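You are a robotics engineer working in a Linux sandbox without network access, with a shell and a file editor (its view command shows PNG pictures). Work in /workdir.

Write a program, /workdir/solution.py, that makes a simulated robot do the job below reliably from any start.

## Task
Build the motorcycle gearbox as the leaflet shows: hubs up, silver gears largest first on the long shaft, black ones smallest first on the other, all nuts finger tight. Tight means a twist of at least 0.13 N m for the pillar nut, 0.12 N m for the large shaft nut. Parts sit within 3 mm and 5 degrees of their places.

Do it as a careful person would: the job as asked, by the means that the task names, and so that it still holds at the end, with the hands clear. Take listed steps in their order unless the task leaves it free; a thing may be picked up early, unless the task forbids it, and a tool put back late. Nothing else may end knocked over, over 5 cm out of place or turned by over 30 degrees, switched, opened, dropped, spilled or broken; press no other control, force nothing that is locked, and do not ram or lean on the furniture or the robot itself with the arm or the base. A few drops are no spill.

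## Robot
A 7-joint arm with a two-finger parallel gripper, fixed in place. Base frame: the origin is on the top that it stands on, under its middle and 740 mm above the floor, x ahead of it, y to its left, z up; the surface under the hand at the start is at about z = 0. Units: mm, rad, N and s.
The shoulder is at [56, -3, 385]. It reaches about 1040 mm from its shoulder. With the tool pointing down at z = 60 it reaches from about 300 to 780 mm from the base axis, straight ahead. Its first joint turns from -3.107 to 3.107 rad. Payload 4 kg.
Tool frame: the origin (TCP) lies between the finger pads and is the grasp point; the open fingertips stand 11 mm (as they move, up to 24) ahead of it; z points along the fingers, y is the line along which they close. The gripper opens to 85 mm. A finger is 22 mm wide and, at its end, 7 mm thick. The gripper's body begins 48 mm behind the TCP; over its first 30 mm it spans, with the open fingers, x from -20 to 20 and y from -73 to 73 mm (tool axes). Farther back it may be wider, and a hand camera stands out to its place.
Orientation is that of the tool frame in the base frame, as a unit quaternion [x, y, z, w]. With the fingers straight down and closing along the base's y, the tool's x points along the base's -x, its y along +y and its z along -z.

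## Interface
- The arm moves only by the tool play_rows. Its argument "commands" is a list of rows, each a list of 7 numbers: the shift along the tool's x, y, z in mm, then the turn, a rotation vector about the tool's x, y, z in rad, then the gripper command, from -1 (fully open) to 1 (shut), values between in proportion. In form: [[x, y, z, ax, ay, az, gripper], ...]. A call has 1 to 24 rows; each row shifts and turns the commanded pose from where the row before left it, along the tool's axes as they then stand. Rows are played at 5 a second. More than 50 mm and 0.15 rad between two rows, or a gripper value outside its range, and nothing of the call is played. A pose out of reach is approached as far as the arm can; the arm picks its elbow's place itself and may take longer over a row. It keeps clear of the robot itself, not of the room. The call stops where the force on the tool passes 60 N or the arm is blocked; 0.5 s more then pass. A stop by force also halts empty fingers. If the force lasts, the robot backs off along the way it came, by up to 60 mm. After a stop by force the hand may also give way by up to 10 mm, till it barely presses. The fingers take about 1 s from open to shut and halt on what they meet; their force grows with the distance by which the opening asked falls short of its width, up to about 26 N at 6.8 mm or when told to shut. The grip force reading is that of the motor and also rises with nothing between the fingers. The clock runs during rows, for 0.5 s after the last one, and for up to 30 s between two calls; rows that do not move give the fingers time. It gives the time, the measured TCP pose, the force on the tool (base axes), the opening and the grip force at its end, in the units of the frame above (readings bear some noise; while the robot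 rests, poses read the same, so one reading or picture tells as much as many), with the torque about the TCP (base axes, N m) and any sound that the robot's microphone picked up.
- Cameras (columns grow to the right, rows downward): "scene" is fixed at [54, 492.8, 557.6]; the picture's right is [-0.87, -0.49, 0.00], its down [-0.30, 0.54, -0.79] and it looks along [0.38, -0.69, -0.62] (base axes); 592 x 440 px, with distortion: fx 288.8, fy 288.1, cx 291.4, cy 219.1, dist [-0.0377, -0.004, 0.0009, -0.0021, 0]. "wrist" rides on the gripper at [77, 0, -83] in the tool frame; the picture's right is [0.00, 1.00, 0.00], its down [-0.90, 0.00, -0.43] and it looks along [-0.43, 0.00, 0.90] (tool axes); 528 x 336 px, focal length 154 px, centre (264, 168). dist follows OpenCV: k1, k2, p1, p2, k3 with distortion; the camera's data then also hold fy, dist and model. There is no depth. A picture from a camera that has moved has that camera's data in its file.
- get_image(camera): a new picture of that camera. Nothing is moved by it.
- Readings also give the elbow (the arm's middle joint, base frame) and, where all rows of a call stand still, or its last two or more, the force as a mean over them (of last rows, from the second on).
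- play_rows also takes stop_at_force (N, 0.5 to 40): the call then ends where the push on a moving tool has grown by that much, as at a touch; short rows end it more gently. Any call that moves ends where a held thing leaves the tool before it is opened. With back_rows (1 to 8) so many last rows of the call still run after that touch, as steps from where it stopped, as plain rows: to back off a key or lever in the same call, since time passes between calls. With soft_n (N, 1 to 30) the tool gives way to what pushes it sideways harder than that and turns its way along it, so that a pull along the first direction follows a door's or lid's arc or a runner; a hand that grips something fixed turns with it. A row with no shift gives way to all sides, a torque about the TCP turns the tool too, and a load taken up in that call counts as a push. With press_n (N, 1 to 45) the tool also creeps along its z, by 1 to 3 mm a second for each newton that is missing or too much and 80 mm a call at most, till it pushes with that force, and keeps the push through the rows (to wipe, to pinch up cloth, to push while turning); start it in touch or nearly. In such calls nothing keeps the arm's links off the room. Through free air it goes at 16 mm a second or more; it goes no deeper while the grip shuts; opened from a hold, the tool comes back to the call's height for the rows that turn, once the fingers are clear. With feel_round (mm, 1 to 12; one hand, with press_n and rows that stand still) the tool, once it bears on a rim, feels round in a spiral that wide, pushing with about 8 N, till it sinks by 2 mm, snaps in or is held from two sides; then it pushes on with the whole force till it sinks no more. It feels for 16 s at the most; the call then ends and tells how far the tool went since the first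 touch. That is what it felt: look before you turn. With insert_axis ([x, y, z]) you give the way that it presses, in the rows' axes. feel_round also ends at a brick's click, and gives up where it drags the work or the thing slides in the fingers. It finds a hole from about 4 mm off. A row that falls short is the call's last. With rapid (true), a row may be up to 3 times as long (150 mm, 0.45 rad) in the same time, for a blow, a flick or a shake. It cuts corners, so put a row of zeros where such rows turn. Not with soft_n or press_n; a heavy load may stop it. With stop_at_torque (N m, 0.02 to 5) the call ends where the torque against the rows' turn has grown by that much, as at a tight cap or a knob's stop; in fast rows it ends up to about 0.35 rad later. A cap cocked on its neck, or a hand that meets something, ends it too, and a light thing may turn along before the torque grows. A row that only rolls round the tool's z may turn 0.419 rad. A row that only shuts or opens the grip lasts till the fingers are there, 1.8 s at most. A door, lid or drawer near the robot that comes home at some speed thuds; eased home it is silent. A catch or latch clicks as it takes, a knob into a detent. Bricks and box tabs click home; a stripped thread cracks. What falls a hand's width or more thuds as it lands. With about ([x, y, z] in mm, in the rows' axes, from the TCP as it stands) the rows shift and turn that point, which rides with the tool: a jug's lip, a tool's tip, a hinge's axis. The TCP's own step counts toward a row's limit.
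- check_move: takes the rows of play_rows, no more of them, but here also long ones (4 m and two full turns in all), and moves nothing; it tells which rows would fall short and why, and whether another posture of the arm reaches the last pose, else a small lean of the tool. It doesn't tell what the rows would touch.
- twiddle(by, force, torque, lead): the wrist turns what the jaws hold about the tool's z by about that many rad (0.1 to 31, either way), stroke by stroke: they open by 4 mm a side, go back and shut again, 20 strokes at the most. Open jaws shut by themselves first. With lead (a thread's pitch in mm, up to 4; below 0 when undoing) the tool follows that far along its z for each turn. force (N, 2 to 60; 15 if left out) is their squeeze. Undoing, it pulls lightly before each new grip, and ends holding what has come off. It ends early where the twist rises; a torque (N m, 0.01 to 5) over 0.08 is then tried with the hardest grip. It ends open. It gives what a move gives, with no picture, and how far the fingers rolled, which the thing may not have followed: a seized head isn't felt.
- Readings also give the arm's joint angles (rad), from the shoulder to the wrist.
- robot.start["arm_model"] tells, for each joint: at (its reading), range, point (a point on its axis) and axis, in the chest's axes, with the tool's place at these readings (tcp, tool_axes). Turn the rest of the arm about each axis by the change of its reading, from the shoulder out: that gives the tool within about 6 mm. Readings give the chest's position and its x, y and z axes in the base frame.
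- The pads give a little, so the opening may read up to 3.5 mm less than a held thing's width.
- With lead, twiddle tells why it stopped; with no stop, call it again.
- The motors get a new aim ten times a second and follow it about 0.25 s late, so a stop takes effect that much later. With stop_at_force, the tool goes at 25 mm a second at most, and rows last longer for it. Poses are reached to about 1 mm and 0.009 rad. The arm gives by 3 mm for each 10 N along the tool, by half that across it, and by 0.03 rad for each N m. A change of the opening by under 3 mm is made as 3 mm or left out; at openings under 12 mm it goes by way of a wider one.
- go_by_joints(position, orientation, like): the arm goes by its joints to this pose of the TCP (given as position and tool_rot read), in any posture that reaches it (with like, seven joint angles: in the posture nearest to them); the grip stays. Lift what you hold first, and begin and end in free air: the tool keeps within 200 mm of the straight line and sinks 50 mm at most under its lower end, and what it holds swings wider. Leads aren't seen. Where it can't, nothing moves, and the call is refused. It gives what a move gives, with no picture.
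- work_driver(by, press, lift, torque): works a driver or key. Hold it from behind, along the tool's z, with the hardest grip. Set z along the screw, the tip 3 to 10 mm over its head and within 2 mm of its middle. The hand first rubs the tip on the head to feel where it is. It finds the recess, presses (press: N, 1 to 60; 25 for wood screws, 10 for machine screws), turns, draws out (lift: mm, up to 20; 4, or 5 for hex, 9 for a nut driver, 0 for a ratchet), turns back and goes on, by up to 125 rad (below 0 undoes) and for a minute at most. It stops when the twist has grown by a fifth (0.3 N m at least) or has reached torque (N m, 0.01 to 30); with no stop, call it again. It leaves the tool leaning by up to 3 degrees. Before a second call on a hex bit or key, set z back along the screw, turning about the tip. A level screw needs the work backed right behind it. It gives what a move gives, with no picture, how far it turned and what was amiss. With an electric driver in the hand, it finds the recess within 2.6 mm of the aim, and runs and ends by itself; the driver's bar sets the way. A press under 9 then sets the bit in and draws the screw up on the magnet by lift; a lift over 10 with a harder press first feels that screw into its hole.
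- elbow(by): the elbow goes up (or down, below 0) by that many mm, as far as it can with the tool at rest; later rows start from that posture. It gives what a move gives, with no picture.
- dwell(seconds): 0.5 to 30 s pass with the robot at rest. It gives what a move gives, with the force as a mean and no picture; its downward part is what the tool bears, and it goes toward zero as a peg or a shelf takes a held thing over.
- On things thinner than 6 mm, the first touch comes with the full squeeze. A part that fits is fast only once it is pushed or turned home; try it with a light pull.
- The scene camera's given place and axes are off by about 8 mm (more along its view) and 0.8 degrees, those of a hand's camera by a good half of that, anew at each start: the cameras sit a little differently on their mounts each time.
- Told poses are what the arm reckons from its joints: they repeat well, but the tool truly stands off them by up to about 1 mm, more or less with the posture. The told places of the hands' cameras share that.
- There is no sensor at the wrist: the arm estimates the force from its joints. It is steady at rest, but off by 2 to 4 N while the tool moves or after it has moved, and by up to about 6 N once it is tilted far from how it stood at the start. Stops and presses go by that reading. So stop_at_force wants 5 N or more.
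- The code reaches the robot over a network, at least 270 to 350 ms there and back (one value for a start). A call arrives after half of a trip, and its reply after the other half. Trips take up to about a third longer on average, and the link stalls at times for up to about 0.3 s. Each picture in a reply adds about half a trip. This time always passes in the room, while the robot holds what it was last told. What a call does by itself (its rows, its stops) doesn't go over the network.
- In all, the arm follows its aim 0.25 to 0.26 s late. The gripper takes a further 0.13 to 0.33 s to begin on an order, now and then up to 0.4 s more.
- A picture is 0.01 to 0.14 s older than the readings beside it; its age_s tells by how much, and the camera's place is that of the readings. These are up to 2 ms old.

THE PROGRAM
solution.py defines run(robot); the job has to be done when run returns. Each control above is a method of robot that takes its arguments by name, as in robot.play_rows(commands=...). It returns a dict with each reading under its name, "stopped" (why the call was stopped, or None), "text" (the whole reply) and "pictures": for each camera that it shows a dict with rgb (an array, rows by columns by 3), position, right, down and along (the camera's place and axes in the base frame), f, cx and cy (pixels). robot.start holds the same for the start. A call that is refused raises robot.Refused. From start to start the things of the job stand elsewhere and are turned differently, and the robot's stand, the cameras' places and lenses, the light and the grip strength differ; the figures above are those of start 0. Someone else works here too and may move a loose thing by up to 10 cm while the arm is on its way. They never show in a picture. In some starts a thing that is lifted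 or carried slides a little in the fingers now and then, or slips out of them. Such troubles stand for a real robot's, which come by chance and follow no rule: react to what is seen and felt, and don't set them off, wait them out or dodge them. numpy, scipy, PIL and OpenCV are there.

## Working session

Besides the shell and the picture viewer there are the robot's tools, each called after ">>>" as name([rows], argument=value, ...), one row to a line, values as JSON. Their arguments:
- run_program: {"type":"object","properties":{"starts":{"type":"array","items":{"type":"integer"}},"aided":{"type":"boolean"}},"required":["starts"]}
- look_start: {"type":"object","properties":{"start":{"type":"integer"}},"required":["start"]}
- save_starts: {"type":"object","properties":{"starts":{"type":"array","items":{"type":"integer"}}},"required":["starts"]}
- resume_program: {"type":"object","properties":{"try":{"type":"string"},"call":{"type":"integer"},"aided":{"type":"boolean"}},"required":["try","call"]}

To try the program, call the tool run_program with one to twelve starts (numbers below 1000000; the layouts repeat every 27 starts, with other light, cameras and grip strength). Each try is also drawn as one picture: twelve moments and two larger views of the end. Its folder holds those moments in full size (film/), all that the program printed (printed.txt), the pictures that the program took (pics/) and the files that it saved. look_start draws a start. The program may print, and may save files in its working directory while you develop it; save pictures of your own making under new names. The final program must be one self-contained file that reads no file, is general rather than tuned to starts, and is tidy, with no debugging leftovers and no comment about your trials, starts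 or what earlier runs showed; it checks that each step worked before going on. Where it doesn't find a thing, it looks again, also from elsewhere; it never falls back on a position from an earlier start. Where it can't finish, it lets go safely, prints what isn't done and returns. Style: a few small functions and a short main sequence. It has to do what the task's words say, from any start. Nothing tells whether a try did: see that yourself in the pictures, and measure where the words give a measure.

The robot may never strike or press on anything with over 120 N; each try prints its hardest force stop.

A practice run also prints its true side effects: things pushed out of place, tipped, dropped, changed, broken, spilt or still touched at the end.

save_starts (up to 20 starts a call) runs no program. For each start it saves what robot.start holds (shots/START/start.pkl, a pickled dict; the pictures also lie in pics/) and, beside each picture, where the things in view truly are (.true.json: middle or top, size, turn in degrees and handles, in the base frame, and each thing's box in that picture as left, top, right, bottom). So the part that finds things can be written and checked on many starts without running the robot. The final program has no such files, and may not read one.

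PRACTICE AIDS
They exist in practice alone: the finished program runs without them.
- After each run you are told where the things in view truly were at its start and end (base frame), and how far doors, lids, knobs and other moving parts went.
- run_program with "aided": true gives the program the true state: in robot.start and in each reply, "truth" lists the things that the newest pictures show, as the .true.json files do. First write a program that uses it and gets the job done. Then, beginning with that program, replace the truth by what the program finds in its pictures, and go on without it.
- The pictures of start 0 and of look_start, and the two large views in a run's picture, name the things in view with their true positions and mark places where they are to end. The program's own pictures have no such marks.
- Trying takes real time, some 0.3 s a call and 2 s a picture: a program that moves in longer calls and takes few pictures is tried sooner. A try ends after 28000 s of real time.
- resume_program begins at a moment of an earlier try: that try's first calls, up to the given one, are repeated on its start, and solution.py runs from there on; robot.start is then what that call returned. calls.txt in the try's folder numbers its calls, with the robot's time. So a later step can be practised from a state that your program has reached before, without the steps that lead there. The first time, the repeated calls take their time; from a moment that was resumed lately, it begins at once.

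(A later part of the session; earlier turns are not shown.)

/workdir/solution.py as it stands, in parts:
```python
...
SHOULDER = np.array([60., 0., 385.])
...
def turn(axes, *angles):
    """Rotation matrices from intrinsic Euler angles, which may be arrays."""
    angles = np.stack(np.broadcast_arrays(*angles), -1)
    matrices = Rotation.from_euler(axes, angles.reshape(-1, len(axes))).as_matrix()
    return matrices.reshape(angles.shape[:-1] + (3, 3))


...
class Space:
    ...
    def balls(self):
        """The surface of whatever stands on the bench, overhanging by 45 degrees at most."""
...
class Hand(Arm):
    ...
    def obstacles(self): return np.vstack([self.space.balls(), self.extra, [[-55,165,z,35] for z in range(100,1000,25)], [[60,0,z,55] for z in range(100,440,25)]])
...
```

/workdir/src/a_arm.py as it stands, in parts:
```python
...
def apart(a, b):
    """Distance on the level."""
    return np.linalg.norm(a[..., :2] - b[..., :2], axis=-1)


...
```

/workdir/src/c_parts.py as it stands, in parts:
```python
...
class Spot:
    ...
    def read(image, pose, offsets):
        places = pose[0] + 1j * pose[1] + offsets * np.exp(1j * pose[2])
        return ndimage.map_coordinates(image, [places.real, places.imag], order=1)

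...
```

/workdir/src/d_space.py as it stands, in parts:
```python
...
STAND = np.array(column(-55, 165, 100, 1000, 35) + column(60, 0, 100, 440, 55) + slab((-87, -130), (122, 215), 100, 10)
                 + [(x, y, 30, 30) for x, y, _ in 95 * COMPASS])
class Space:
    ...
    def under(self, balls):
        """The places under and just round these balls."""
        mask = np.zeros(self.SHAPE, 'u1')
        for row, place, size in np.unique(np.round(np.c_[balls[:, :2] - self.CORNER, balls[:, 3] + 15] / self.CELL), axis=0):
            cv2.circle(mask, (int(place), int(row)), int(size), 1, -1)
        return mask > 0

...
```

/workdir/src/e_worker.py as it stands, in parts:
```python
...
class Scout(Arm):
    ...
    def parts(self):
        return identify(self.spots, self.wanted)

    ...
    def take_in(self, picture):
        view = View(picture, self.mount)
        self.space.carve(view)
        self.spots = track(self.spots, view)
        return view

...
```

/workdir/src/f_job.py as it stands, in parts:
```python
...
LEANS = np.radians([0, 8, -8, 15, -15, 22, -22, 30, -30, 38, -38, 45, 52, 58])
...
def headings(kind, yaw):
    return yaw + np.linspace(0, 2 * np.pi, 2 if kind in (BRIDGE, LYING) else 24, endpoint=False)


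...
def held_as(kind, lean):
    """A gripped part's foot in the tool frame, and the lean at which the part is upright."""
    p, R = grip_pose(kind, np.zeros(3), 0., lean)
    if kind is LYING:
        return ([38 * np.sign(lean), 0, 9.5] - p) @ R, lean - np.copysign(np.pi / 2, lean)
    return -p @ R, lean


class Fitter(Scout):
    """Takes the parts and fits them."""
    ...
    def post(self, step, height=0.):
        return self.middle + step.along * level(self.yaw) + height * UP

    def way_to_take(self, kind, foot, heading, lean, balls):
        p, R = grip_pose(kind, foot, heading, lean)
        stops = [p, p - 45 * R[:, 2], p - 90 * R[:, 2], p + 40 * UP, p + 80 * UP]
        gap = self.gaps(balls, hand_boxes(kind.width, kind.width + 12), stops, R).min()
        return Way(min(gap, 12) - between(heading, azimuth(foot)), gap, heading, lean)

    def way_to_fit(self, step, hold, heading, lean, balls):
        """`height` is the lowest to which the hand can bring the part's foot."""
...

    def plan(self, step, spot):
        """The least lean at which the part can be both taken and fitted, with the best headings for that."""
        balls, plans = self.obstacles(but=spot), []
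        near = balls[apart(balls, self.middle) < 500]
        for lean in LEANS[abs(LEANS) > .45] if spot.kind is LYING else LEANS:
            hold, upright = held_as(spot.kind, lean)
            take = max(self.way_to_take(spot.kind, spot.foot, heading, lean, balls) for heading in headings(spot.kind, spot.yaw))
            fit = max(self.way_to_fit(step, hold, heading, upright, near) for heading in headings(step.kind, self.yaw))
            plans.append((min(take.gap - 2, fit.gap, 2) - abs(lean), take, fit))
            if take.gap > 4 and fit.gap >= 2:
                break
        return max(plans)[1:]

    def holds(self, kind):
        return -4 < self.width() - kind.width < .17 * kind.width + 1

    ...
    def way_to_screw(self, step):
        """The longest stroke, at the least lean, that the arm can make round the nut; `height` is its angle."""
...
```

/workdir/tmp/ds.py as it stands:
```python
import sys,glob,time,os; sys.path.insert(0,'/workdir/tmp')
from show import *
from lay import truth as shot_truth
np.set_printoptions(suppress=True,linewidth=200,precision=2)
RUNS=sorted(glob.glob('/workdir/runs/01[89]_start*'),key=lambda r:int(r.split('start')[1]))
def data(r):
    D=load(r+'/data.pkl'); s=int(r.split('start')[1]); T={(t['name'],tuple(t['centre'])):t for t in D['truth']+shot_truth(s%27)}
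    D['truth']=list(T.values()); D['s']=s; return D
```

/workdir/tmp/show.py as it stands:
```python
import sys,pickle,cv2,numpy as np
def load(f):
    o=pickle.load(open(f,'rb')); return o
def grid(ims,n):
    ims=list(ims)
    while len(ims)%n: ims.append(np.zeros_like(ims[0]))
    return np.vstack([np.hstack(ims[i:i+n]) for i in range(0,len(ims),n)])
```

```bash
cd /workdir; cat > tmp/build.sh <<'E'
#!/bin/bash
cd /workdir; cat src/[a-f]_*.py > tmp/core.py
if [ "$1" = final ]; then cp tmp/core.py solution.py; else cat tmp/core.py tmp/dbg.py $1 > solution.py; fi
python -m py_compile solution.py && wc -l solution.py
E
chmod +x tmp/build.sh
cat > tmp/dbg.py <<'E'


# ======== practice wrapper
import time, pickle, traceback, functools
np.set_printoptions(precision=1, suppress=True, linewidth=220)
_L = {'f': None, 'n': 0, 'd': 0, 'pics': 0}
def _log(*a):
    if _L['f'] is None: _L['f'] = open('log.txt', 'w')
    print(' ' * _L['d'], *a, file=_L['f'], flush=True)
def _s(x):
    if isinstance(x, Step): return f'{x.kind.name}@{x.along}'
    if isinstance(x, Spot): return f'<{x.kind.name} {x.foot} y{np.degrees(x.yaw):.0f} s{x.scores[x.kind]:.0f} n{len(x.sightings)}>'
    if isinstance(x, Way): return f'(gap {x.gap:.1f} h{np.degrees(x.heading):.0f} l{np.degrees(x.lean):.0f} z{x.height:.1f})'
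    if isinstance(x, (tuple, list)): return ' '.join(map(_s, x))
    if isinstance(x, np.ndarray): return str(x) if x.ndim == 1 else f'h{np.degrees(np.arctan2(x[0,1],-x[1,1])):.0f}l{np.degrees(np.arcsin(x[2,0])):.0f}'
    if isinstance(x, float): return f'{x:.2f}'
    if isinstance(x, View) or callable(x): return ''
    return str(x)
def _wrap(cls, name, result=False):
    f = getattr(cls, name)
    @functools.wraps(f)
    def g(self, *a, **k):
        if not result: _log(f'{name} {_s(a)} [call {_L["n"]} t={self.now["clock"]:.0f} pic {_L["pics"]}]')
        _L['d'] += 1
        try: r = f(self, *a, **k)
        except Trouble as e:
            if not hasattr(e, 'told'): e.told = 1; _log('TROUBLE', e)
            raise
        finally: _L['d'] -= 1
        if result: _log(f'{name} -> {_s(r)}')
        if name == 'fit': _log('DONE', _s(a), [(t['centre'], t.get('tilt')) for t in self.now.get('truth', []) if t['name'].endswith(a[0].kind.name)])
        if name == 'prepare': _log('PARTS', self.middle, np.degrees(self.yaw), self.mount, _s(self.parts()))
        return r
    setattr(cls, name, g)
for _n in 'prepare fit take lower press_home screw withdraw set_down sweep look_at travel stage'.split():
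    if hasattr(Fitter, _n): _wrap(Fitter, _n)
for _n in 'find plan way_to_screw torque'.split(): _wrap(Fitter, _n, True)
class _Robot:
    def __init__(s, r): s.r, s.start, s.Refused = r, r.start, r.Refused
    def __getattr__(s, name):
        def call(**k):
            try: o = getattr(s.r, name)(**k)
            except s.r.Refused as e: _log('refused', name, str(e)[:100]); raise
            _L['n'] += 1
            if name == 'get_image': _L['pics'] += 1; s.pics.append(o['pictures']['wrist']); return o
            std = ('clock', 'position', 'tool_rot', 'force', 'moment', 'gripper_width', 'grip_force', 'joint angles', 'elbow', 'joints allow', 'chest', 'stops so', 'mean force', 'truth')
            extra = ' '.join(l for l in o['text'].split('\n') if not l.startswith(std))[:230]
            opts = {a: b for a, b in k.items() if a in ('stop_at_force', 'stop_at_torque', 'feel_round')}
            if name != 'go_by_joints' or o['stopped'] or extra or np.linalg.norm(o['force']) > 10:
                _log(f'. {_L["n"]} {len(k.get("commands", []))}r {opts or ""} p={np.array(o["position"])} F={np.array(o["force"])} Mz={o["moment"][2]} w={o["gripper_width"]} q3={o["joint angles"][2]:.1f} {extra}')
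            return o
        return call
_run = run
def run(robot):
    r = _Robot(robot); r.pics = []
    try: _run(r)
    except Exception: _log('CRASH', traceback.format_exc()); print('CRASH', traceback.format_exc()[-400:])
    finally:
        pickle.dump(r.pics, open('pics.pkl', 'wb')); _log('END cpu', time.process_time())
E
tmp/build.sh
cat > tmp/o1.py <<'E'
from ds import *
exec(open('tmp/core.py').read())
from multiprocessing import Pool
class Fake:
    start=dict(position=[300,0,380],tool_rot=[0,1,0,0])
def one(r):
    D=data(r); F=Fitter(Fake()); t=time.time(); F.mount=np.load(r+'/err.npy')[0]
    for w in D['views']: F.take_in(w['pic'])
    b=np.load(r+'/base.npy'); F.middle,F.yaw=b[:3],b[3]
    F.fixed = np.vstack([STAND, np.c_[F.middle + BASE[:, :3] @ turn('Z', F.yaw).T, BASE[:, 3]]])
    out=f"{D['s']} base r={apart(F.middle,SHOULDER):.0f} walls={len(F.space.walls)} nb={len(F.obstacles())} t={time.time()-t:.0f}"; t=time.time()
    for i,step in enumerate(STEPS):
        spot=F.parts()[0]
        if not spot: out+=f'\n  missing {step.kind.name}'; F.wanted.pop(0); continue
        take,way=F.plan(step,spot)
        out+=f" |{i}{'L' if spot.kind is LYING else ''} l{np.degrees(take.lean):.0f} d{way.height-step.seat-step.thread:.0f}"+(f" GAPS {take.gap:.0f},{way.gap:.0f} r={apart(spot.foot,SHOULDER):.0f}" if take.gap<4 or way.gap<2 else '')
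        if step.thread: w=F.way_to_screw(step); out+=f" scr l{np.degrees(w.lean):.0f} s{np.degrees(w.height):.0f} g{w.gap:.0f}"
        F.space.solid[:, F.space.under(spot.balls())] = False; F.spots.remove(spot)
        F.fixed = np.vstack([F.fixed, step.kind.balls(F.post(step, step.seat), F.yaw)]); F.wanted.pop(0)
    return out+f' t={time.time()-t:.0f}'
with Pool(2) as p:
    for o in p.imap(one,RUNS): print(o,flush=True)
E
export OMP_NUM_THREADS=1; python tmp/o1.py
```

```text
1012 solution.py
109 base r=261 walls=7 nb=33158 t=9 |0 l0 d38 |1 l0 d18 |2 l0 d24 |3 l-15 d0 |4 l-15 d0 |5 l0 d0 |6 l0 d0 |7 l-15 d0 |8 l8 d30 GAPS -1,5 r=559 |9 l0 d0 |10 l-15 d0 GAPS 2,13 r=606 |11 l8 d10 |12 l0 d10 |13 l-8 d0 scr l-15 s120 g3 |14 l0 d0 scr l0 s180 g2 |15 l-15 d0 |16 l0 d0 scr l0 s180 g2 t=32
111 base r=346 walls=7 nb=33276 t=9 |0 l0 d38 |1 l0 d18 |2 l0 d24 |3 l0 d0 |4 l0 d3 |5 l0 d0 |6 l0 d0 |7 l-15 d0 |8 l0 d0 |9 l0 d0 |10 l0 d0 |11 l0 d10 |12 l-15 d10 |13 l0 d0 scr l0 s180 g2 |14 l0 d0 scr l0 s180 g2 |15 l-8 d0 |16 l0 d0 scr l0 s180 g2 t=40
112 base r=234 walls=9 nb=34148 t=10 |0 l-8 d38 |1 l-30 d38 |2 l8 d38 |3 l-30 d18 |4 l-8 d0 |5 l0 d38 |6 l8 d3 |7 l0 d6 |8 l8 d30 |9 l0 d0 |10 l8 d0 |11 l8 d10 |12 l0 d10 |13 l8 d0 scr l-15 s60 g3 |14 l-15 d0 scr l0 s180 g2 |15 l8 d0 |16 l-15 d0 scr l-15 s120 g3 t=23
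114 base r=215 walls=10 nb=34278 t=9 |0 l-15 d38 |1 l-8 d14 |2 l-8 d38 |3 l8 d38 |4 l-15 d0 |5 l-15 d0 |6 l8 d24 |7 l8 d3 |8 l-15 d0 |9 l0 d0 |10 l15 d10 |11 l8 d10 |12 l8 d10 |13 l15 d0 scr l-15 s60 g3 |14 l0 d0 scr l0 s180 g2 |15 l8 d0 |16 l-8 d0 scr l-15 s60 g3 t=21
115 base r=260 walls=9 nb=31771 t=10 |0 l0 d38 |1 l8 d14 |2 l-15 d18 |3 l0 d0 |4 l0 d3 |5 l0 d0 |6 l0 d0 |7 l0 d0 |8L l30 d0 |9 l0 d0 |10 l0 d0 |11 l0 d10 |12 l0 d10 GAPS 4,4 r=250 |13 l8 d0 scr l-15 s120 g3 |14 l0 d0 scr l0 s180 g2 |15 l0 d0 |16 l0 d0 scr l0 s180 g2 t=23
116 base r=262 walls=7 nb=34104 t=10 |0 l0 d38 |1 l0 d18 |2 l0 d24 |3 l0 d0 |4 l0 d3 |5 l-22 d0 |6 l0 d0 |7 l0 d0 |8 l8 d18 |9 l0 d0 |10 l-30 d0 |11 l-8 d10 |12 l-15 d10 |13 l8 d0 scr l-15 s120 g3 |14 l0 d0 scr l0 s180 g2 |15 l-15 d0 |16 l0 d0 scr l0 s180 g2 t=31
118 base r=241 walls=10 nb=25720 t=9 |0 l-8 d38 |1 l0 d18 |2 l8 d38 |3 l-22 d0 |4 l8 d24 |5 l0 d0 |6 l8 d3 |7 l0 d0 |8 l-8 d18 |9L l30 d0 |10 l8 d0 |11 l8 d10 |12 l0 d10 |13 l8 d0 scr l-15 s60 g3 |14 l0 d0 scr l0 s180 g2 |15 l8 d0 |16 l8 d0 scr l-8 s120 g3 t=21
120 base r=423 walls=7 nb=37103 t=9 |0 l0 d38 |1 l0 d18 |2 l8 d18 |3 l0 d0 |4 l0 d3 |5 l0 d0 |6 l22 d0 |7 l-22 d0 |8 l0 d0 |9L l-30 d0 |10 l0 d0 |11 l0 d10 |12 l0 d10 |13 l0 d0 scr l0 s180 g2 |14 l8 d0 scr l0 s180 g3 |15 l-22 d0 |16 l0 d0 scr l0 s180 g2 t=45
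121 base r=331 walls=8 nb=37554 t=9 |0 l0 d38 |1 l0 d18 |2 l0 d24 |3 l0 d0 |4 l-15 d0 |5 l-30 d14 |6 l0 d0 |7 l0 d0 |8 l-22 d0 |9 l-22 d0 |10 l0 d0 GAPS -0,12 r=304 |11 l15 d10 |12 l0 d10 |13 l-8 d0 scr l0 s180 g2 |14 l0 d0 scr l0 s180 g2 |15 l0 d0 |16 l0 d0 scr l0 s180 g2 t=47
124 base r=528 walls=8 nb=30556 t=9 |0 l8 d38 |1 l0 d18 |2 l0 d24 |3 l-15 d0 |4 l0 d3 |5 l58 d0 |6 l0 d0 |7 l45 d0 |8 l22 d0 |9 l30 d10 |10 l8 d0 |11 l0 d10 |12 l0 d10 |13 l0 d0 scr l0 s180 g3 |14 l0 d0 scr l0 s180 g2 |15 l0 d0 |16 l-22 d0 scr l0 s180 g2 t=57
126 base r=414 walls=5 nb=34744 t=9 |0 l0 d38 |1 l0 d18 |2 l-15 d18 |3 l0 d0 |4 l8 d0 |5 l0 d0 |6 l0 d0 |7 l0 d0 |8L l38 d0 GAPS -206,6 r=929 |9L l30 d0 GAPS -47,3 r=541 |10 l0 d0 |11 l-8 d10 |12 l0 d10 |13 l0 d0 scr l0 s180 g3 |14 l-15 d0 scr l0 s180 g2 |15 l-8 d0 |16 l0 d0 scr l0 s180 g2 t=48
130 base r=262 walls=10 nb=31488 t=9 |0 l-8 d38 |1 l0 d18 |2 l-8 d24 |3 l0 d0 |4 l0 d3 |5 l0 d0 |6 l0 d0 |7 l0 d0 |8 l8 d18 |9 l0 d0 |10 l15 d0 |11 l0 d10 |12 l0 d10 |13 l8 d0 scr l-15 s120 g3 |14 l0 d0 scr l0 s180 g2 |15 l-8 d0 |16 l0 d0 scr l0 s180 g2 t=24
```

```bash
cd /workdir; python - <<'E'
s=open('src/f_job.py').read()
old=s[s.index("    def plan(self"):s.index("    def holds(")]
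new='''    def plan(self, step, spot):
        """The ways to take the part and to fit it, at one lean: with room, little lean and little drop."""
        balls, plans = self.obstacles(but=spot), []
        there, here = (balls[apart(balls, place) < 450] for place in (spot.foot, self.middle))
        for lean in LEANS[abs(LEANS) > .45] if spot.kind is LYING else LEANS:
            hold, upright = held_as(spot.kind, lean)
            cost = 2 * max(abs(lean), abs(upright))
            if not plans or max(plans)[0] < 2 - cost:
                take = max(self.way_to_take(spot.kind, spot.foot, heading, lean, there) for heading in headings(spot.kind, spot.yaw))
                fit = max(self.way_to_fit(step, hold, heading, upright, here) for heading in headings(step.kind, self.yaw))
                plans.append((min(take.gap / 2 - .5, fit.gap, 2) - cost - (fit.height - step.seat - step.thread) / 20, take, fit))
        return max(plans)[1:]

'''
s=s.replace(old,new); open('src/f_job.py','w').write(s)
E
tmp/build.sh
```

```text
1012 solution.py
```

>>> run_program(starts=[135,138], aided=true)

```text
start 135: the program ran to its end; ended at 1166 s after 457 calls; force stops 0; side effects: none; picture: runs/021_start135/film.png
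truly, at the start (base frame, mm): largest silver gear middle [699.0, -286.0, 9.0], turned 57.0 degrees; smallest black gear middle [549.0, -52.0, 9.0], turned 83.0 degrees; large silver gear middle [598.0, -228.0, 9.0], turned 105.0 degrees; small black gear middle [330.0, 30.0, 9.0], turned -36.0 degrees; small silver gear middle [763.0, -445.0, 9.0], turned 126.0 degrees; large black gear middle [419.0, 256.0, 9.0], turned -178.0 degrees; smallest silver gear middle [774.0, -338.0, 9.0], turned -135.0 degrees; largest black gear middle [265.0, -187.0, 9.0], turned -143.0 degrees; pillar sleeve middle [448.0, 147.0, 38.0], turned -106.0 degrees; red shaft bearing middle [602.0, 1.0, 5.0], turned -146.0 degrees; pillar sleeve middle [498.0, 130.0, 38.0], turned -178.0 degrees; red shaft bearing middle [605.0, -126.0, 5.0], turned 41.0 degrees; bearing bridge middle [487.0, 72.0, 6.0], turned 178.0 degrees; front sprocket middle [844.0, -225.0, 8.0], turned 110.0 degrees; pillar nut middle [217.0, 320.0, 6.0], turned 98.0 degrees; pillar nut middle [628.0, -443.0, 6.0], turned 143.0 degrees
truly, at the end (base frame, mm): largest silver gear middle [474.0, -121.0, 32.0], turned 57.0 degrees; large silver gear middle [475.0, -121.0, 50.0], turned 123.0 degrees; small black gear middle [445.0, -91.0, 50.0], turned -80.0 degrees; small silver gear middle [475.0, -121.0, 68.0], turned 117.0 degrees; large black gear middle [445.0, -91.0, 68.0], turned -15.0 degrees; largest black gear middle [445.0, -91.0, 86.0], turned -117.0 degrees; pillar sleeve middle [509.0, -155.0, 58.0], turned -107.0 degrees; red shaft bearing middle [475.0, -121.0, 104.0], turned -67.0 degrees; pillar sleeve middle [410.0, -56.0, 58.0], turned -133.0 degrees; red shaft bearing middle [445.0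, -91.0, 104.0], turned 22.0 degrees; bearing bridge middle [459.0, -106.0, 102.0], turned 135.0 degrees; front sprocket middle [844.0, -225.0, 8.0], turned 110.0 degrees; pillar nut middle [270.0, 364.0, 6.0], turned 129.0 degrees; pillar nut middle [509.0, -156.0, 121.0], turned 155.0 degrees; large shaft nut middle [642.0, -30.0, 6.0], turned 30.0 degrees; peg block middle [272.0, 251.0, 16.0], turned -45.0 degrees
Stopped because a move was cut short. Not fitted: pillar nut, pillar nut, front sprocket, large shaft nut

start 138: the program ran to its end; ended at 1031 s after 421 calls; force stops 0; side effects: none; picture: runs/021_start138/film.png
truly, at the start (base frame, mm): largest silver gear middle [612.0, 255.0, 9.0], turned -120.0 degrees; smallest black gear middle [176.0, 360.0, 9.0], turned -140.0 degrees; large silver gear middle [411.0, 85.0, 9.0], turned -164.0 degrees; small black gear middle [314.0, 377.0, 9.0], turned 4.0 degrees; small silver gear middle [492.0, 295.0, 9.0], turned 124.0 degrees; large black gear middle [-11.0, 441.0, 9.0], turned 3.0 degrees; smallest silver gear middle [708.0, 290.0, 9.0], turned 8.0 degrees; largest black gear middle [229.0, 86.0, 9.0], turned 97.0 degrees; pillar sleeve middle [244.0, 301.0, 44.0], turned 23.0 degrees; red shaft bearing middle [687.0, 487.0, 5.0], turned -93.0 degrees; red shaft bearing middle [650.0, 334.0, 5.0], turned 20.0 degrees; bearing bridge middle [28.0, 286.0, 6.0], turned 91.0 degrees; front sprocket middle [574.0, 519.0, 8.0], turned -23.0 degrees; pillar nut middle [111.0, 287.0, 6.0], turned -20.0 degrees; pillar nut middle [551.0, 403.0, 6.0], turned 68.0 degrees; large shaft nut middle [722.0, 232.0, 6.0], turned 23.0 degrees
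truly, at the end (base frame, mm): largest silver gear middle [321.0, 250.0, 32.0], turned 127.0 degrees; large silver gear middle [321.0, 250.0, 50.0], turned -156.0 degrees; small black gear middle [279.0, 250.0, 50.0], turned -47.0 degrees; small silver gear middle [321.0, 250.0, 68.0], turned 147.0 degrees; large black gear middle [279.0, 250.0, 68.0], turned -152.0 degrees; smallest silver gear middle [321.0, 250.0, 86.0], turned 24.0 degrees; largest black gear middle [279.0, 250.0, 86.0], turned 81.0 degrees; pillar sleeve middle [370.0, 250.0, 58.0], turned -52.0 degrees; red shaft bearing middle [321.0, 250.0, 104.0], turned 112.0 degrees; pillar sleeve middle [230.0, 250.0, 58.0], turned 158.0 degrees; red shaft bearing middle [279.0, 250.0, 104.0], turned 45.0 degrees; bearing bridge middle [299.0, 250.0, 102.0], turned 0.0 degrees; front sprocket middle [574.0, 519.0, 8.0], turned -23.0 degrees; pillar nut middle [111.0, 287.0, 6.0], turned -20.0 degrees; pillar nut middle [370.0, 250.0, 113.0], turned 59.0 degrees; large shaft nut middle [722.0, 232.0, 6.0], turned 23.0 degrees
Stopped because row 1 steps farther than a row can; nothing moved. Not fitted: pillar nut, pillar nut, front sprocket, large shaft nut
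```

```bash
cd /workdir; grep -v -E "look_at|travel" runs/021_start135/log.txt | cut -c1-260 | awk 'NR<75'; grep -E "TROUBLE|plan ->|^fit|END|refused" runs/021_start135/log.txt | cut -c1-150
```

```text
 prepare  [call 0 t=0 pic 0]
  . 1 1r  p=[501.2 210.2 318.8] F=[0. 0. 0.] Mz=0.0 w=30.0 q3=-0.6 
  . 2 1r  p=[501.2 210.2 341. ] F=[ 0.7  0.7 -0.5] Mz=-0.22 w=30.0 q3=-0.6 
  sweep 420 [call 3 t=2 pic 1]
     refused go_by_joints it found no way there; nothing moved
     . 26 18r  p=[ 169.5 -167.3  337.2] F=[ 0.5 -0.2  0.2] Mz=-0.06 w=30.0 q3=0.3 
  sweep 320 0.80  [call 41 t=91 pic 19]
 PARTS [ 459.6 -105.4    0. ] 315.0301397034894 [ 3.   0.8  3.6  3.5  6.4 -4.5] <largest silver gear [ 699.7 -285.1    0. ] y55 s30 n7> <smallest black gear [548.9 -50.7   0. ] y1 s81 n13> <large silver gear [ 597.7 -226.9    0. ] y-48 s37 n7> <small black gea
 fit largest silver gear@21 [call 41 t=91 pic 19]
   sweep 320 0  [call 41 t=91 pic 19]
  find -> <largest silver gear [ 699.5 -285.8    0. ] y-80 s71 n8>
  plan -> (gap 27.8 h-20 l0 z0.0) (gap 2.7 h345 l0 z61.0)
  take <largest silver gear [ 699.5 -285.8    0. ] y-80 s71 n8> (gap 27.8 h-20 l0 z0.0) [call 43 t=105 pic 20]
   . 44 1r  p=[ 629.1 -254.2  136.3] F=[-1.   1.6  0.6] Mz=-0.05 w=38.0 q3=0.0 
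   . 47 2r  p=[ 698.5 -286.8   75.4] F=[ 0.9  0.9 -0.1] Mz=0.0 w=38.0 q3=0.0 
   . 48 2r {'stop_at_force': 7} p=[ 698.8 -286.3   35.3] F=[0.2 0.7 0.1] Mz=-0.1 w=38.0 q3=0.0 
   . 49 1r  p=[ 699.5 -286.4   35.6] F=[-1.  -0.1  0.4] Mz=-0.07 w=25.2 q3=0.0 
   . 50 3r  p=[ 698.3 -285.8  114.3] F=[ 0.2  0.6 -2.6] Mz=-0.04 w=25.2 q3=0.0 
  lower largest silver gear@21 [ 0.  -0.  34.8] (gap 2.7 h345 l0 z61.0) [call 50 t=124 pic 21]
   . 52 3r {'stop_at_force': 7} p=[ 474.2 -120.5   96.1] F=[-0.7 -3.1 -0.8] Mz=0.05 w=25.2 q3=0.0 
  . 53 1r  p=[ 474.3 -120.6   96.2] F=[ 0.8  0.5 -0.2] Mz=0.03 w=35.6 q3=-0.0 
  press_home largest silver gear@21 (gap 2.7 h345 l0 z61.0) [call 53 t=135 pic 21]
  withdraw  [call 53 t=135 pic 21]
   . 54 3r  p=[ 474.5 -120.   195.4] F=[1.  1.2 0.4] Mz=0.01 w=35.6 q3=-0.0 
 DONE largest silver gear@21 [([474.0, -121.0, 32.0], 0)]
 fit smallest black gear@-21 [call 54 t=136 pic 21]
   sweep 320 0  [call 54 t=136 pic 21]
  find -> <smallest black gear [549.1 -50.8   0. ] y-4 s126 n14>
  plan -> (gap 24.3 h-4 l0 z0.0) (gap 2.5 h345 l0 z41.0)
  take <smallest black gear [549.1 -50.8   0. ] y-4 s126 n14> (gap 24.3 h-4 l0 z0.0) [call 57 t=141 pic 22]
   . 58 1r  p=[486.2  -5.7 117.8] F=[ 0.3  1.  -0.3] Mz=-0.04 w=29.6 q3=0.0 
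   . 61 2r  p=[550.  -50.6  74.6] F=[ 1.5  2.1 -0.2] Mz=-0.11 w=29.6 q3=-0.0 
   . 62 2r {'stop_at_force': 7} p=[549.8 -50.6  34.5] F=[1.2 1.5 0.1] Mz=0.02 w=29.6 q3=0.0 
   . 63 1r  p=[549.8 -50.6  34.8] F=[1.2 1.4 0.1] Mz=0.01 w=0.0 q3=0.0 
   TROUBLE the fingers missed the smallest black gear
 withdraw  [call 63 t=158 pic 23]
  . 64 1r  p=[549.8 -50.6  34.7] F=[1.2 1.4 0.1] Mz=0.0 w=30.0 q3=0.0 
  . 65 5r  p=[549.5 -50.7 195.2] F=[0.3 0.9 0. ] Mz=-0.09 w=30.0 q3=-0.0 
 fit smallest black gear@-21 [call 65 t=161 pic 23]
   sweep 320 0  [call 65 t=161 pic 23]
   sweep 320 0  [call 67 t=163 pic 24]
  find -> <smallest black gear [506.    8.8   0. ] y20 s75 n2>
  plan -> (gap 18.2 h365 l0 z0.0) (gap 2.5 h345 l0 z41.0)
  take <smallest black gear [506.    8.8   0. ] y20 s75 n2> (gap 18.2 h365 l0 z0.0) [call 69 t=166 pic 25]
   . 70 1r  p=[428.6   6.9 118. ] F=[1.3 0.2 0.4] Mz=-0.11 w=30.0 q3=-0.0 
   . 73 2r  p=[505.7   9.2  74.8] F=[ 0.8  0.2 -0.4] Mz=0.04 w=30.0 q3=0.0 
   . 74 2r {'stop_at_force': 7} p=[506.3   9.2  34.8] F=[1.2 1.2 0.8] Mz=-0.04 w=30.0 q3=0.0 
   . 75 1r  p=[506.2   9.2  34.9] F=[1.3 1.1 1. ] Mz=-0.05 w=18.8 q3=0.0 
   . 76 3r  p=[506.4   8.8 115.1] F=[ 0.9  0.2 -1.9] Mz=-0.12 w=18.8 q3=-0.0 
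  lower smallest black gear@-21 [ 0.  -0.  34.8] (gap 2.5 h345 l0 z41.0) [call 76 t=182 pic 26]
   . 78 4r {'stop_at_force': 7} p=[445.3 -91.1  76. ] F=[ 2.6 -1.4 -0.2] Mz=-0.03 w=18.8 q3=0.0 
  . 79 1r  p=[444.6 -90.7  75.8] F=[ 1.6  0.6 -0.7] Mz=-0.07 w=28.8 q3=0.0 
  press_home smallest black gear@-21 (gap 2.5 h345 l0 z41.0) [call 79 t=191 pic 26]
  withdraw  [call 79 t=191 pic 26]
   . 80 3r  p=[444.7 -90.1 195.5] F=[ 0.2 -0.3  0.4] Mz=-0.12 w=28.8 q3=0.0 
 DONE smallest black gear@-21 [([445.0, -91.0, 32.0], 0)]
 fit large silver gear@21 [call 80 t=193 pic 26]
   sweep 320 0  [call 80 t=193 pic 26]
  find -> <large silver gear [ 598.1 -227.8    0. ] y-10 s126 n11>
  plan -> (gap 46.1 h335 l-8 z0.0) (gap 2.3 h345 l-8 z59.0)
  take <large silver gear [ 598.1 -227.8    0. ] y-10 s126 n11> (gap 46.1 h335 l-8 z0.0) [call 83 t=196 pic 27]
   . 84 1r  p=[ 527.7 -198.2  132.1] F=[ 0.8  0.2 -0.5] Mz=-0.08 w=38.0 q3=0.0 
   . 87 2r  p=[ 603.4 -230.3   75.2] F=[0.2 0.6 0.8] Mz=-0.03 w=38.0 q3=0.0 
   . 88 2r {'stop_at_force': 7} p=[ 597.2 -227.5   35.1] F=[ 1.4 -0.2  0.6] Mz=-0.1 w=38.0 q3=0.0 
   . 89 1r  p=[ 598.1 -227.5   35.7] F=[ 1.4 -0.8  0. ] Mz=-0.09 w=25.6 q3=0.0 
   . 90 3r  p=[ 597.8 -227.6  115.5] F=[ 1.5  0.9 -2. ] Mz=-0.03 w=25.6 q3=0.0 
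  lower large silver gear@21 [ 5.4 -0.  35.7] (gap 2.3 h345 l-8 z59.0) [call 90 t=214 pic 28]
   . 93 3r {'stop_at_force': 7} p=[ 473.8 -120.8   95. ] F=[ 1.9 -2.8 -1.3] Mz=-0.04 w=25.6 q3=0.0 
  . 94 1r  p=[ 474.1 -119.6   94.9] F=[ 1.  -0.7  0. ] Mz=-0.09 w=36.0 q3=0.0 
  press_home large silver gear@21 (gap 2.3 h345 l-8 z59.0) [call 94 t=224 pic 28]
  withdraw  [call 94 t=224 pic 28]
   . 95 3r  p=[ 474.  -120.5  195.6] F=[ 0.6  0.  -0.3] Mz=-0.02 w=36.0 q3=0.0 
 DONE large silver gear@21 [([474.0, -121.0, 50.0], 0)]
 fit small black gear@-21 [call 95 t=226 pic 28]
     refused go_by_joints it found no way there; nothing moved
  plan -> (gap 27.8 h-20 l0 z0.0) (gap 2.7 h345 l0 z61.0)
  plan -> (gap 24.3 h-4 l0 z0.0) (gap 2.5 h345 l0 z41.0)
   TROUBLE the fingers missed the smallest black gear
  plan -> (gap 18.2 h365 l0 z0.0) (gap 2.5 h345 l0 z41.0)
  plan -> (gap 46.1 h335 l-8 z0.0) (gap 2.3 h345 l-8 z59.0)
  plan -> (gap 25.9 h0 l0 z0.0) (gap 5.7 h315 l0 z41.0)
  plan -> (gap 12.3 h-27 l22 z0.0) (gap 6.5 h315 l22 z59.0)
  plan -> (gap 10.7 h164 l0 z0.0) (gap 6.5 h330 l0 z59.0)
  plan -> (gap 17.3 h330 l15 z0.0) (gap 6.5 h345 l15 z77.0)
  plan -> (gap 31.0 h317 l0 z0.0) (gap 6.0 h345 l0 z77.0)
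  plan -> (gap 13.4 h345 l0 z0.0) (gap 5.0 h345 l0 z20.0)
  plan -> (gap -0.5 h300 l0 z0.0) (gap 5.0 h345 l0 z20.0)
  plan -> (gap 13.4 h-2 l8 z0.0) (gap 11.9 h315 l8 z96.0)
  plan -> (gap 13.8 h360 l0 z0.0) (gap 3.8 h345 l0 z110.0)
   TROUBLE the shaft bearing is no longer where it was
  plan -> (gap 10.3 h263 l-8 z0.0) (gap 3.8 h345 l-8 z110.0)
   TROUBLE the shaft bearing is no longer where it was
  plan -> (gap 10.9 h266 l-8 z0.0) (gap 3.8 h345 l-8 z110.0)
  plan -> (gap 16.8 h368 l0 z0.0) (gap 3.8 h345 l0 z110.0)
  plan -> (gap 8.4 h-40 l0 z0.0) (gap 5.0 h345 l0 z115.0)
   TROUBLE the pillar nut is no longer where it was
  plan -> (gap 8.5 h323 l0 z0.0) (gap 5.0 h345 l0 z115.0)
   TROUBLE the pillar nut is not on its post
  plan -> (gap 14.6 h-37 l0 z0.0) (gap 5.0 h345 l0 z115.0)
   TROUBLE the pillar nut is no longer where it was
  plan -> (gap 12.1 h-30 l0 z0.0) (gap 5.0 h345 l0 z115.0)
   TROUBLE the pillar nut does not go on
  plan -> (gap 12.0 h-29 l0 z0.0) (gap 5.0 h345 l0 z115.0)
   TROUBLE the pillar nut is no longer where it was
  plan -> (gap 14.1 h-35 l0 z0.0) (gap 5.0 h345 l0 z115.0)
   TROUBLE the pillar nut does not go on
    TROUBLE a move was cut short
 END cpu 119.490264259
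```

View /workdir/runs/021_start135/film.png

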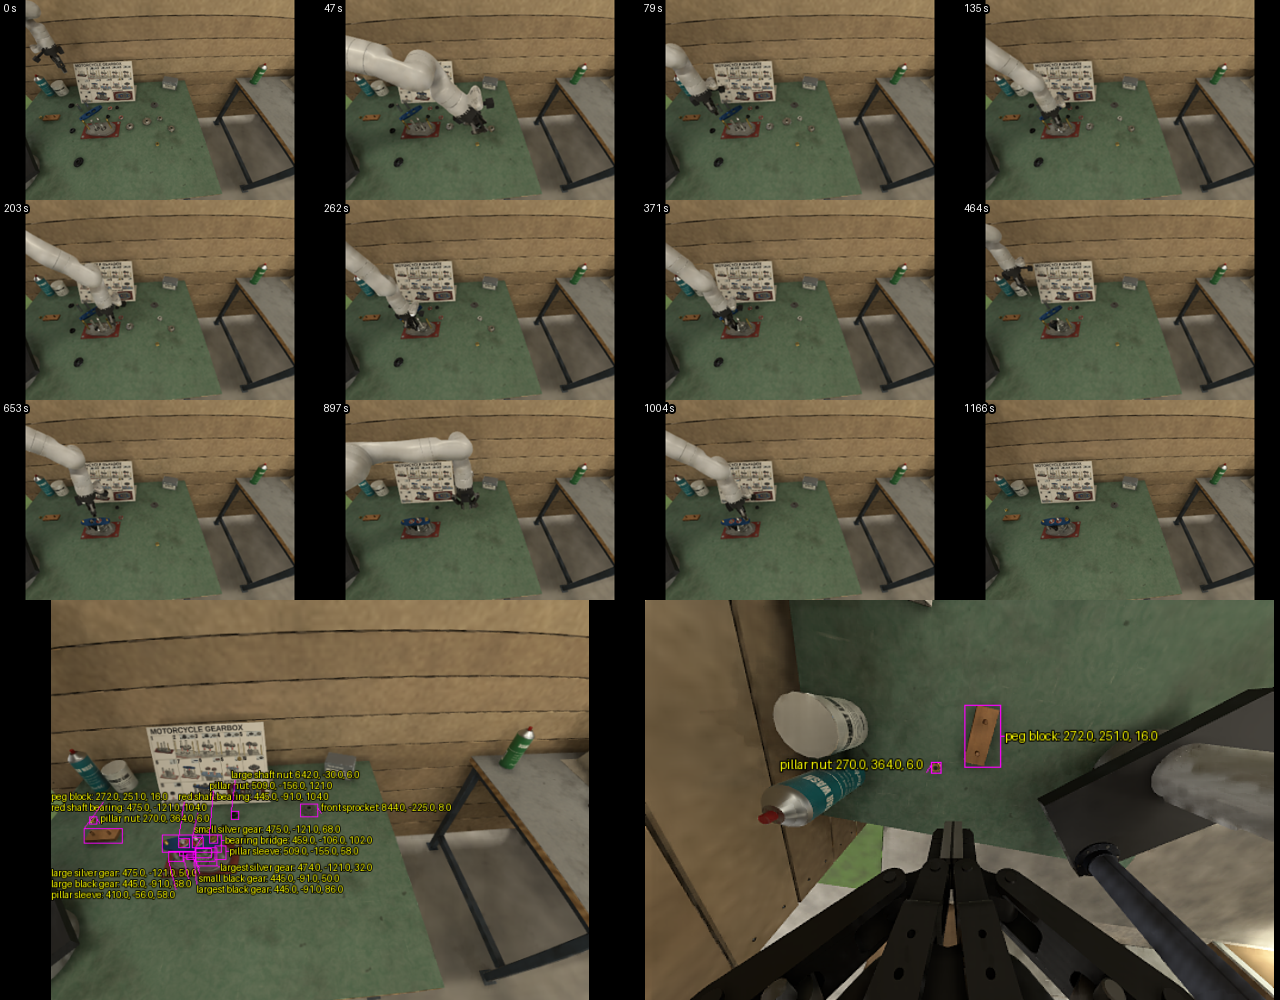

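```bash
cd /workdir; f=runs/021_start135/log.txt; n=$(grep -n "^ fit pillar nut" $f | head -1 | cut -d: -f1); tail -n +$n $f | grep -v -E "look_at|travel|sweep" | cut -c1-250 | head -120
```

```text
 fit pillar nut@70 [call 295 t=688 pic 54]
  find -> <pillar nut [ 627.4 -443.1    0. ] y-70 s164 n15>
  plan -> (gap 8.4 h-40 l0 z0.0) (gap 5.0 h345 l0 z115.0)
  take <pillar nut [ 627.4 -443.1    0. ] y-70 s164 n15> (gap 8.4 h-40 l0 z0.0) [call 308 t=722 pic 57]
   . 309 1r  p=[ 561.5 -482.7  107.9] F=[ 0.9  0.5 -0.5] Mz=0.07 w=28.4 q3=0.0 
   TROUBLE the pillar nut is no longer where it was
 withdraw  [call 311 t=729 pic 58]
  . 312 2r  p=[ 627.8 -443.8  196. ] F=[ 1.8  0.3 -0.9] Mz=-0.06 w=28.4 q3=0.1 
 fit pillar nut@70 [call 312 t=731 pic 58]
  find -> <pillar nut [ 627.4 -443.1    0. ] y83 s214 n17>
  plan -> (gap 8.5 h323 l0 z0.0) (gap 5.0 h345 l0 z115.0)
  take <pillar nut [ 627.4 -443.1    0. ] y83 s214 n17> (gap 8.5 h323 l0 z0.0) [call 322 t=759 pic 60]
   . 323 1r  p=[ 566.7 -395.2  108.3] F=[1.3 0.3 1.1] Mz=-0.05 w=28.4 q3=0.0 
   . 326 2r  p=[ 627.1 -443.8   67.4] F=[1.4 0.5 0.3] Mz=0.02 w=28.4 q3=0.0 
   . 327 2r {'stop_at_force': 7} p=[ 626.9 -442.7   26.7] F=[ 0.7  1.6 -0.1] Mz=0.03 w=28.4 q3=0.0 
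   . 328 1r  p=[ 627.  -442.7   26.7] F=[0.7 1.6 0. ] Mz=0.03 w=19.6 q3=0.0 
   . 329 3r  p=[ 627.1 -442.7  106.6] F=[1.8 1.4 0.6] Mz=0.03 w=19.6 q3=0.0 
  lower pillar nut@70 [ 0. -0. 27.] (gap 5.0 h345 l0 z115.0) [call 329 t=772 pic 61]
   . 331 2r {'stop_at_force': 7} p=[ 509.2 -155.   148.5] F=[ 0.6  0.3 -0.2] Mz=-0.1 w=19.6 q3=-0.0 stopped in row 2: the force on the tool changed by as much as was asked; the commanded pose now lies on the row's line, as far along as the tool got
   . 332 2r {'feel_round': 4} p=[ 508.  -155.4  141.8] F=[0.1 0.4 0.4] Mz=-0.02 w=19.6 q3=-0.0 the tool went since the first touch: [-1.1, -0.4, -6.3] stopped in row 2: it sank and bears again, or is held from two sides; the commanded pose is now the
   . 333 1r {'stop_at_force': 7} p=[ 508.  -155.4  141.8] F=[-1.5  1.3  6.2] Mz=-0.01 w=19.6 q3=-0.0 
  . 334 1r  p=[ 508.  -155.4  141.7] F=[ 0.5  1.1 -0.1] Mz=0.0 w=29.6 q3=-0.0 
  withdraw  [call 334 t=785 pic 61]
   . 335 2r  p=[ 507.8 -155.4  195.4] F=[0.7 1.8 0. ] Mz=-0.09 w=29.6 q3=-0.0 
  screw pillar nut@70 [call 335 t=786 pic 61]
   way_to_screw -> (gap 2.5 h75 l0 z3.1)
   . 336 1r  p=[ 508.  -155.5  195. ] F=[0.9 1.7 0.2] Mz=-0.09 w=29.6 q3=-0.0 
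   . 338 2r {'stop_at_force': 7} p=[ 509.5 -154.1  134.8] F=[1.  1.3 0.3] Mz=0.04 w=29.6 q3=-0.0 
   . 339 1r  p=[ 509.1 -155.2  134.9] F=[0.6 1.6 0.4] Mz=0.02 w=21.2 q3=-0.0 
   TROUBLE the pillar nut is not on its post
 withdraw  [call 339 t=808 pic 61]
  . 340 1r  p=[ 509.1 -155.2  134.9] F=[0.4 1.8 0.5] Mz=0.02 w=30.8 q3=-0.0 
  . 341 2r  p=[ 509.1 -154.9  195.4] F=[ 0.9  1.9 -0.1] Mz=-0.05 w=30.8 q3=0.0 
 fit pillar nut@70 [call 341 t=811 pic 61]
  find -> <pillar nut [217.  320.8   0. ] y-67 s72 n7>
  plan -> (gap 14.6 h-37 l0 z0.0) (gap 5.0 h345 l0 z115.0)
  take <pillar nut [217.  320.8   0. ] y-67 s72 n7> (gap 14.6 h-37 l0 z0.0) [call 346 t=822 pic 62]
   . 347 1r  p=[183.4 251.3 108.3] F=[ 1.1  0.9 -0.3] Mz=-0.04 w=28.1 q3=-0.0 
   TROUBLE the pillar nut is no longer where it was
 withdraw  [call 349 t=830 pic 63]
  . 350 2r  p=[216.8 320.7 195.9] F=[ 1.8  0.1 -0.6] Mz=-0.07 w=28.1 q3=0.0 
 fit pillar nut@70 [call 350 t=832 pic 63]
  find -> <pillar nut [216.9 320.7   0. ] y-75 s191 n17>
  plan -> (gap 12.1 h-30 l0 z0.0) (gap 5.0 h345 l0 z115.0)
  take <pillar nut [216.9 320.7   0. ] y-75 s191 n17> (gap 12.1 h-30 l0 z0.0) [call 389 t=916 pic 79]
   . 390 1r  p=[270.2 263.9 108.6] F=[2.  0.6 0.5] Mz=-0.06 w=28.1 q3=-0.0 
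   . 393 2r  p=[217.5 320.3  66.4] F=[0.8 1.2 0.9] Mz=-0.01 w=28.1 q3=0.0 
   . 394 1r {'stop_at_force': 7} p=[218.  320.8  27.4] F=[0.7 1.7 0. ] Mz=0.01 w=28.1 q3=0.0 
   . 395 1r  p=[217.9 320.6  27.6] F=[0.7 1.8 0.3] Mz=0.0 w=19.2 q3=0.0 
   . 396 3r  p=[218.  320.5 107.5] F=[ 1.6  0.9 -1.1] Mz=-0.03 w=19.2 q3=0.0 
  lower pillar nut@70 [ 0. -0. 27.] (gap 5.0 h345 l0 z115.0) [call 396 t=935 pic 80]
   . 401 2r {'stop_at_force': 7} p=[ 509.9 -154.8  153.7] F=[-0.5  1.1  0.4] Mz=0.02 w=19.2 q3=0.0 stopped in row 2: the force on the tool changed by as much as was asked; the commanded pose now lies on the row's line, as far along as the tool got
   . 402 2r {'feel_round': 4} p=[ 509.6 -156.5  152.1] F=[3.9 2.1 7. ] Mz=-0.1 w=16.8 q3=0.0 the tool went since the first touch: [-0.6, -1.4, -1.5]
   . 403 1r {'stop_at_force': 7} p=[ 508.2 -156.5  151.9] F=[2.3 1.3 1.2] Mz=0.01 w=16.8 q3=0.0 stopped in row 1: the force on the tool changed by as much as was asked; the commanded pose now lies on the row's line, as far along as the tool got
   . 404 2r {'feel_round': 7} p=[ 505.2 -151.1  151.7] F=[-1.6 -0.4  7. ] Mz=0.04 w=16.8 q3=0.0 the tool went since the first touch: [-3.0, 5.2, -0.1]
   . 405 1r {'stop_at_force': 7} p=[ 505.1 -149.8  151.8] F=[0.8 0.5 0.6] Mz=-0.07 w=16.8 q3=0.0 stopped in row 1: the force on the tool changed by as much as was asked; the commanded pose now lies on the row's line, as far along as the tool got
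   . 406 2r {'feel_round': 7} p=[ 510.5 -146.1  151.8] F=[-1.   2.7  8.7] Mz=-0.1 w=16.8 q3=0.0 the tool went since the first touch: [5.4, 3.2, 0.0]
   . 407 1r {'stop_at_force': 7} p=[ 510.  -147.1  151.8] F=[0.7 0.1 0.4] Mz=-0.03 w=16.8 q3=0.0 stopped in row 1: the force on the tool changed by as much as was asked; the commanded pose now lies on the row's line, as far along as the tool got
   TROUBLE the pillar nut does not go on
 withdraw  [call 407 t=1005 pic 80]
  . 408 3r  p=[ 509.9 -147.1  234.3] F=[ 0.9  1.  -0.2] Mz=-0.07 w=16.8 q3=0.0 
  set_down [217.4 320.3  27. ] h-30l0 [call 408 t=1007 pic 80]
   . 412 3r {'stop_at_force': 7} p=[217.6 320.6  25.6] F=[1.1 0.4 1.8] Mz=0.14 w=16.8 q3=0.0 stopped in row 3: the force on the tool changed by as much as was asked; the commanded pose now lies on the row's line, as far along as the tool got
  . 413 1r  p=[217.6 320.6  25.6] F=[1.2 0.5 1.3] Mz=0.14 w=30.0 q3=0.0 
  . 414 5r  p=[217.5 321.2 195.6] F=[ 1.3 -0.2 -0.5] Mz=-0.14 w=30.0 q3=0.0 
 fit pillar nut@70 [call 414 t=1024 pic 80]
  find -> <pillar nut [217.2 321.9   0. ] y-74 s35 n3>
  plan -> (gap 12.0 h-29 l0 z0.0) (gap 5.0 h345 l0 z115.0)
  take <pillar nut [217.2 321.9   0. ] y-74 s35 n3> (gap 12.0 h-29 l0 z0.0) [call 424 t=1048 pic 84]
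   . 425 1r  p=[183.3 251.1 107.2] F=[1.  0.4 0.3] Mz=0.04 w=30.0 q3=-0.0 
   TROUBLE the pillar nut is no longer where it was
 withdraw  [call 427 t=1056 pic 85]
  . 428 2r  p=[217.2 322.3 195.4] F=[ 1.4 -0.1  0. ] Mz=-0.13 w=30.0 q3=0.0 
 fit pillar nut@70 [call 428 t=1058 pic 85]
  find -> <pillar nut [217.4 321.9   0. ] y-80 s97 n7>
  plan -> (gap 14.1 h-35 l0 z0.0) (gap 5.0 h345 l0 z115.0)
  take <pillar nut [217.4 321.9   0. ] y-80 s97 n7> (gap 14.1 h-35 l0 z0.0) [call 434 t=1071 pic 88]
   . 435 1r  p=[183.2 252.3 107.4] F=[1.3 0.3 0.4] Mz=0.06 w=30.0 q3=0.0 
   . 438 2r  p=[217.  321.4  66.8] F=[ 2.1  0.9 -0.4] Mz=-0.01 w=30.0 q3=0.0 
   . 439 2r {'stop_at_force': 7} p=[217.1 321.3  26.6] F=[1.6 0.8 0.8] Mz=-0.05 w=30.0 q3=0.0 
   . 440 1r  p=[217.  321.   26.7] F=[1.5 0.8 1.1] Mz=-0.06 w=16.8 q3=0.0 
   . 441 3r  p=[217.1 320.7 107.1] F=[ 1.1  1.3 -0.5] Mz=-0.17 w=16.8 q3=-0.0 
  lower pillar nut@70 [ 0. -0. 27.] (gap 5.0 h345 l0 z115.0) [call 441 t=1086 pic 89]
   . 446 2r {'stop_at_force': 7} p=[ 509.2 -155.2  152.7] F=[0.8 0.1 1.6] Mz=0.02 w=16.8 q3=-0.0 stopped in row 2: the force on the tool changed by as much as was asked; the commanded pose now lies on the row's line, as far along as the tool got
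   . 447 2r {'feel_round': 4} p=[ 509.2 -154.5  152.6] F=[-2.   0.7  8.9] Mz=-0.08 w=16.8 q3=0.0 the tool went since the first touch: [-0.1, 0.8, -0.2]
   . 448 1r {'stop_at_force': 7} p=[ 509.7 -154.4  151.8] F=[2.  0.8 0.3] Mz=-0.08 w=16.8 q3=0.0 stopped in row 1: the force on the tool changed by as much as was asked; the commanded pose now lies on the row's line, as far along as the tool got
   . 449 2r {'feel_round': 7} p=[ 515.9 -150.7  151.9] F=[0.5 3.5 7. ] Mz=-0.16 w=16.8 q3=0.0 the tool went since the first touch: [5.2, 3.5, 0.0]
   . 450 1r {'stop_at_force': 7} p=[ 515.7 -151.   151.9] F=[1.5 1.1 1.3] Mz=-0.08 w=16.8 q3=0.0 stopped in row 1: the force on the tool changed by as much as was asked; the commanded pose now lies on the row's line, as far along as the tool got
   . 451 2r {'feel_round': 7} p=[ 522.5 -148.1  151.8] F=[-1.8  3.6  8. ] Mz=0.07 w=16.8 q3=0.0 the tool went since the first touch: [5.9, 3.5, 0.0]
   . 452 1r {'stop_at_force': 7} p=[ 522.8 -148.4  151.6] F=[0.1 1.3 0.6] Mz=0.04 w=16.8 q3=0.0 stopped in row 1: the force on the tool changed by as much as was asked; the commanded pose now lies on the row's line, as far along as the tool got
   TROUBLE the pillar nut does not go on
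 withdraw  [call 452 t=1157 pic 89]
  . 453 3r  p=[ 521.5 -149.   234.6] F=[ 0.4  2.1 -0.5] Mz=-0.09 w=16.8 q3=0.0 
  set_down [217.  321.4  27. ] h-35l0 [call 453 t=1158 pic 89]
    . 455 0r  p=[268.8 308.2 235.4] F=[ 0.4 -0.1 -0.7] Mz=-0.08 w=0.0 q3=0.0 heard: thud stopped: the held thing left the tool; the commanded pose is now the measured one
    TROUBLE a move was cut short
 . 456 2r  p=[270.5 306.4 315.1] F=[ 1.3  1.1 -0.8] Mz=-0.16 w=0.0 q3=0.0 
 END cpu 119.490264259
```

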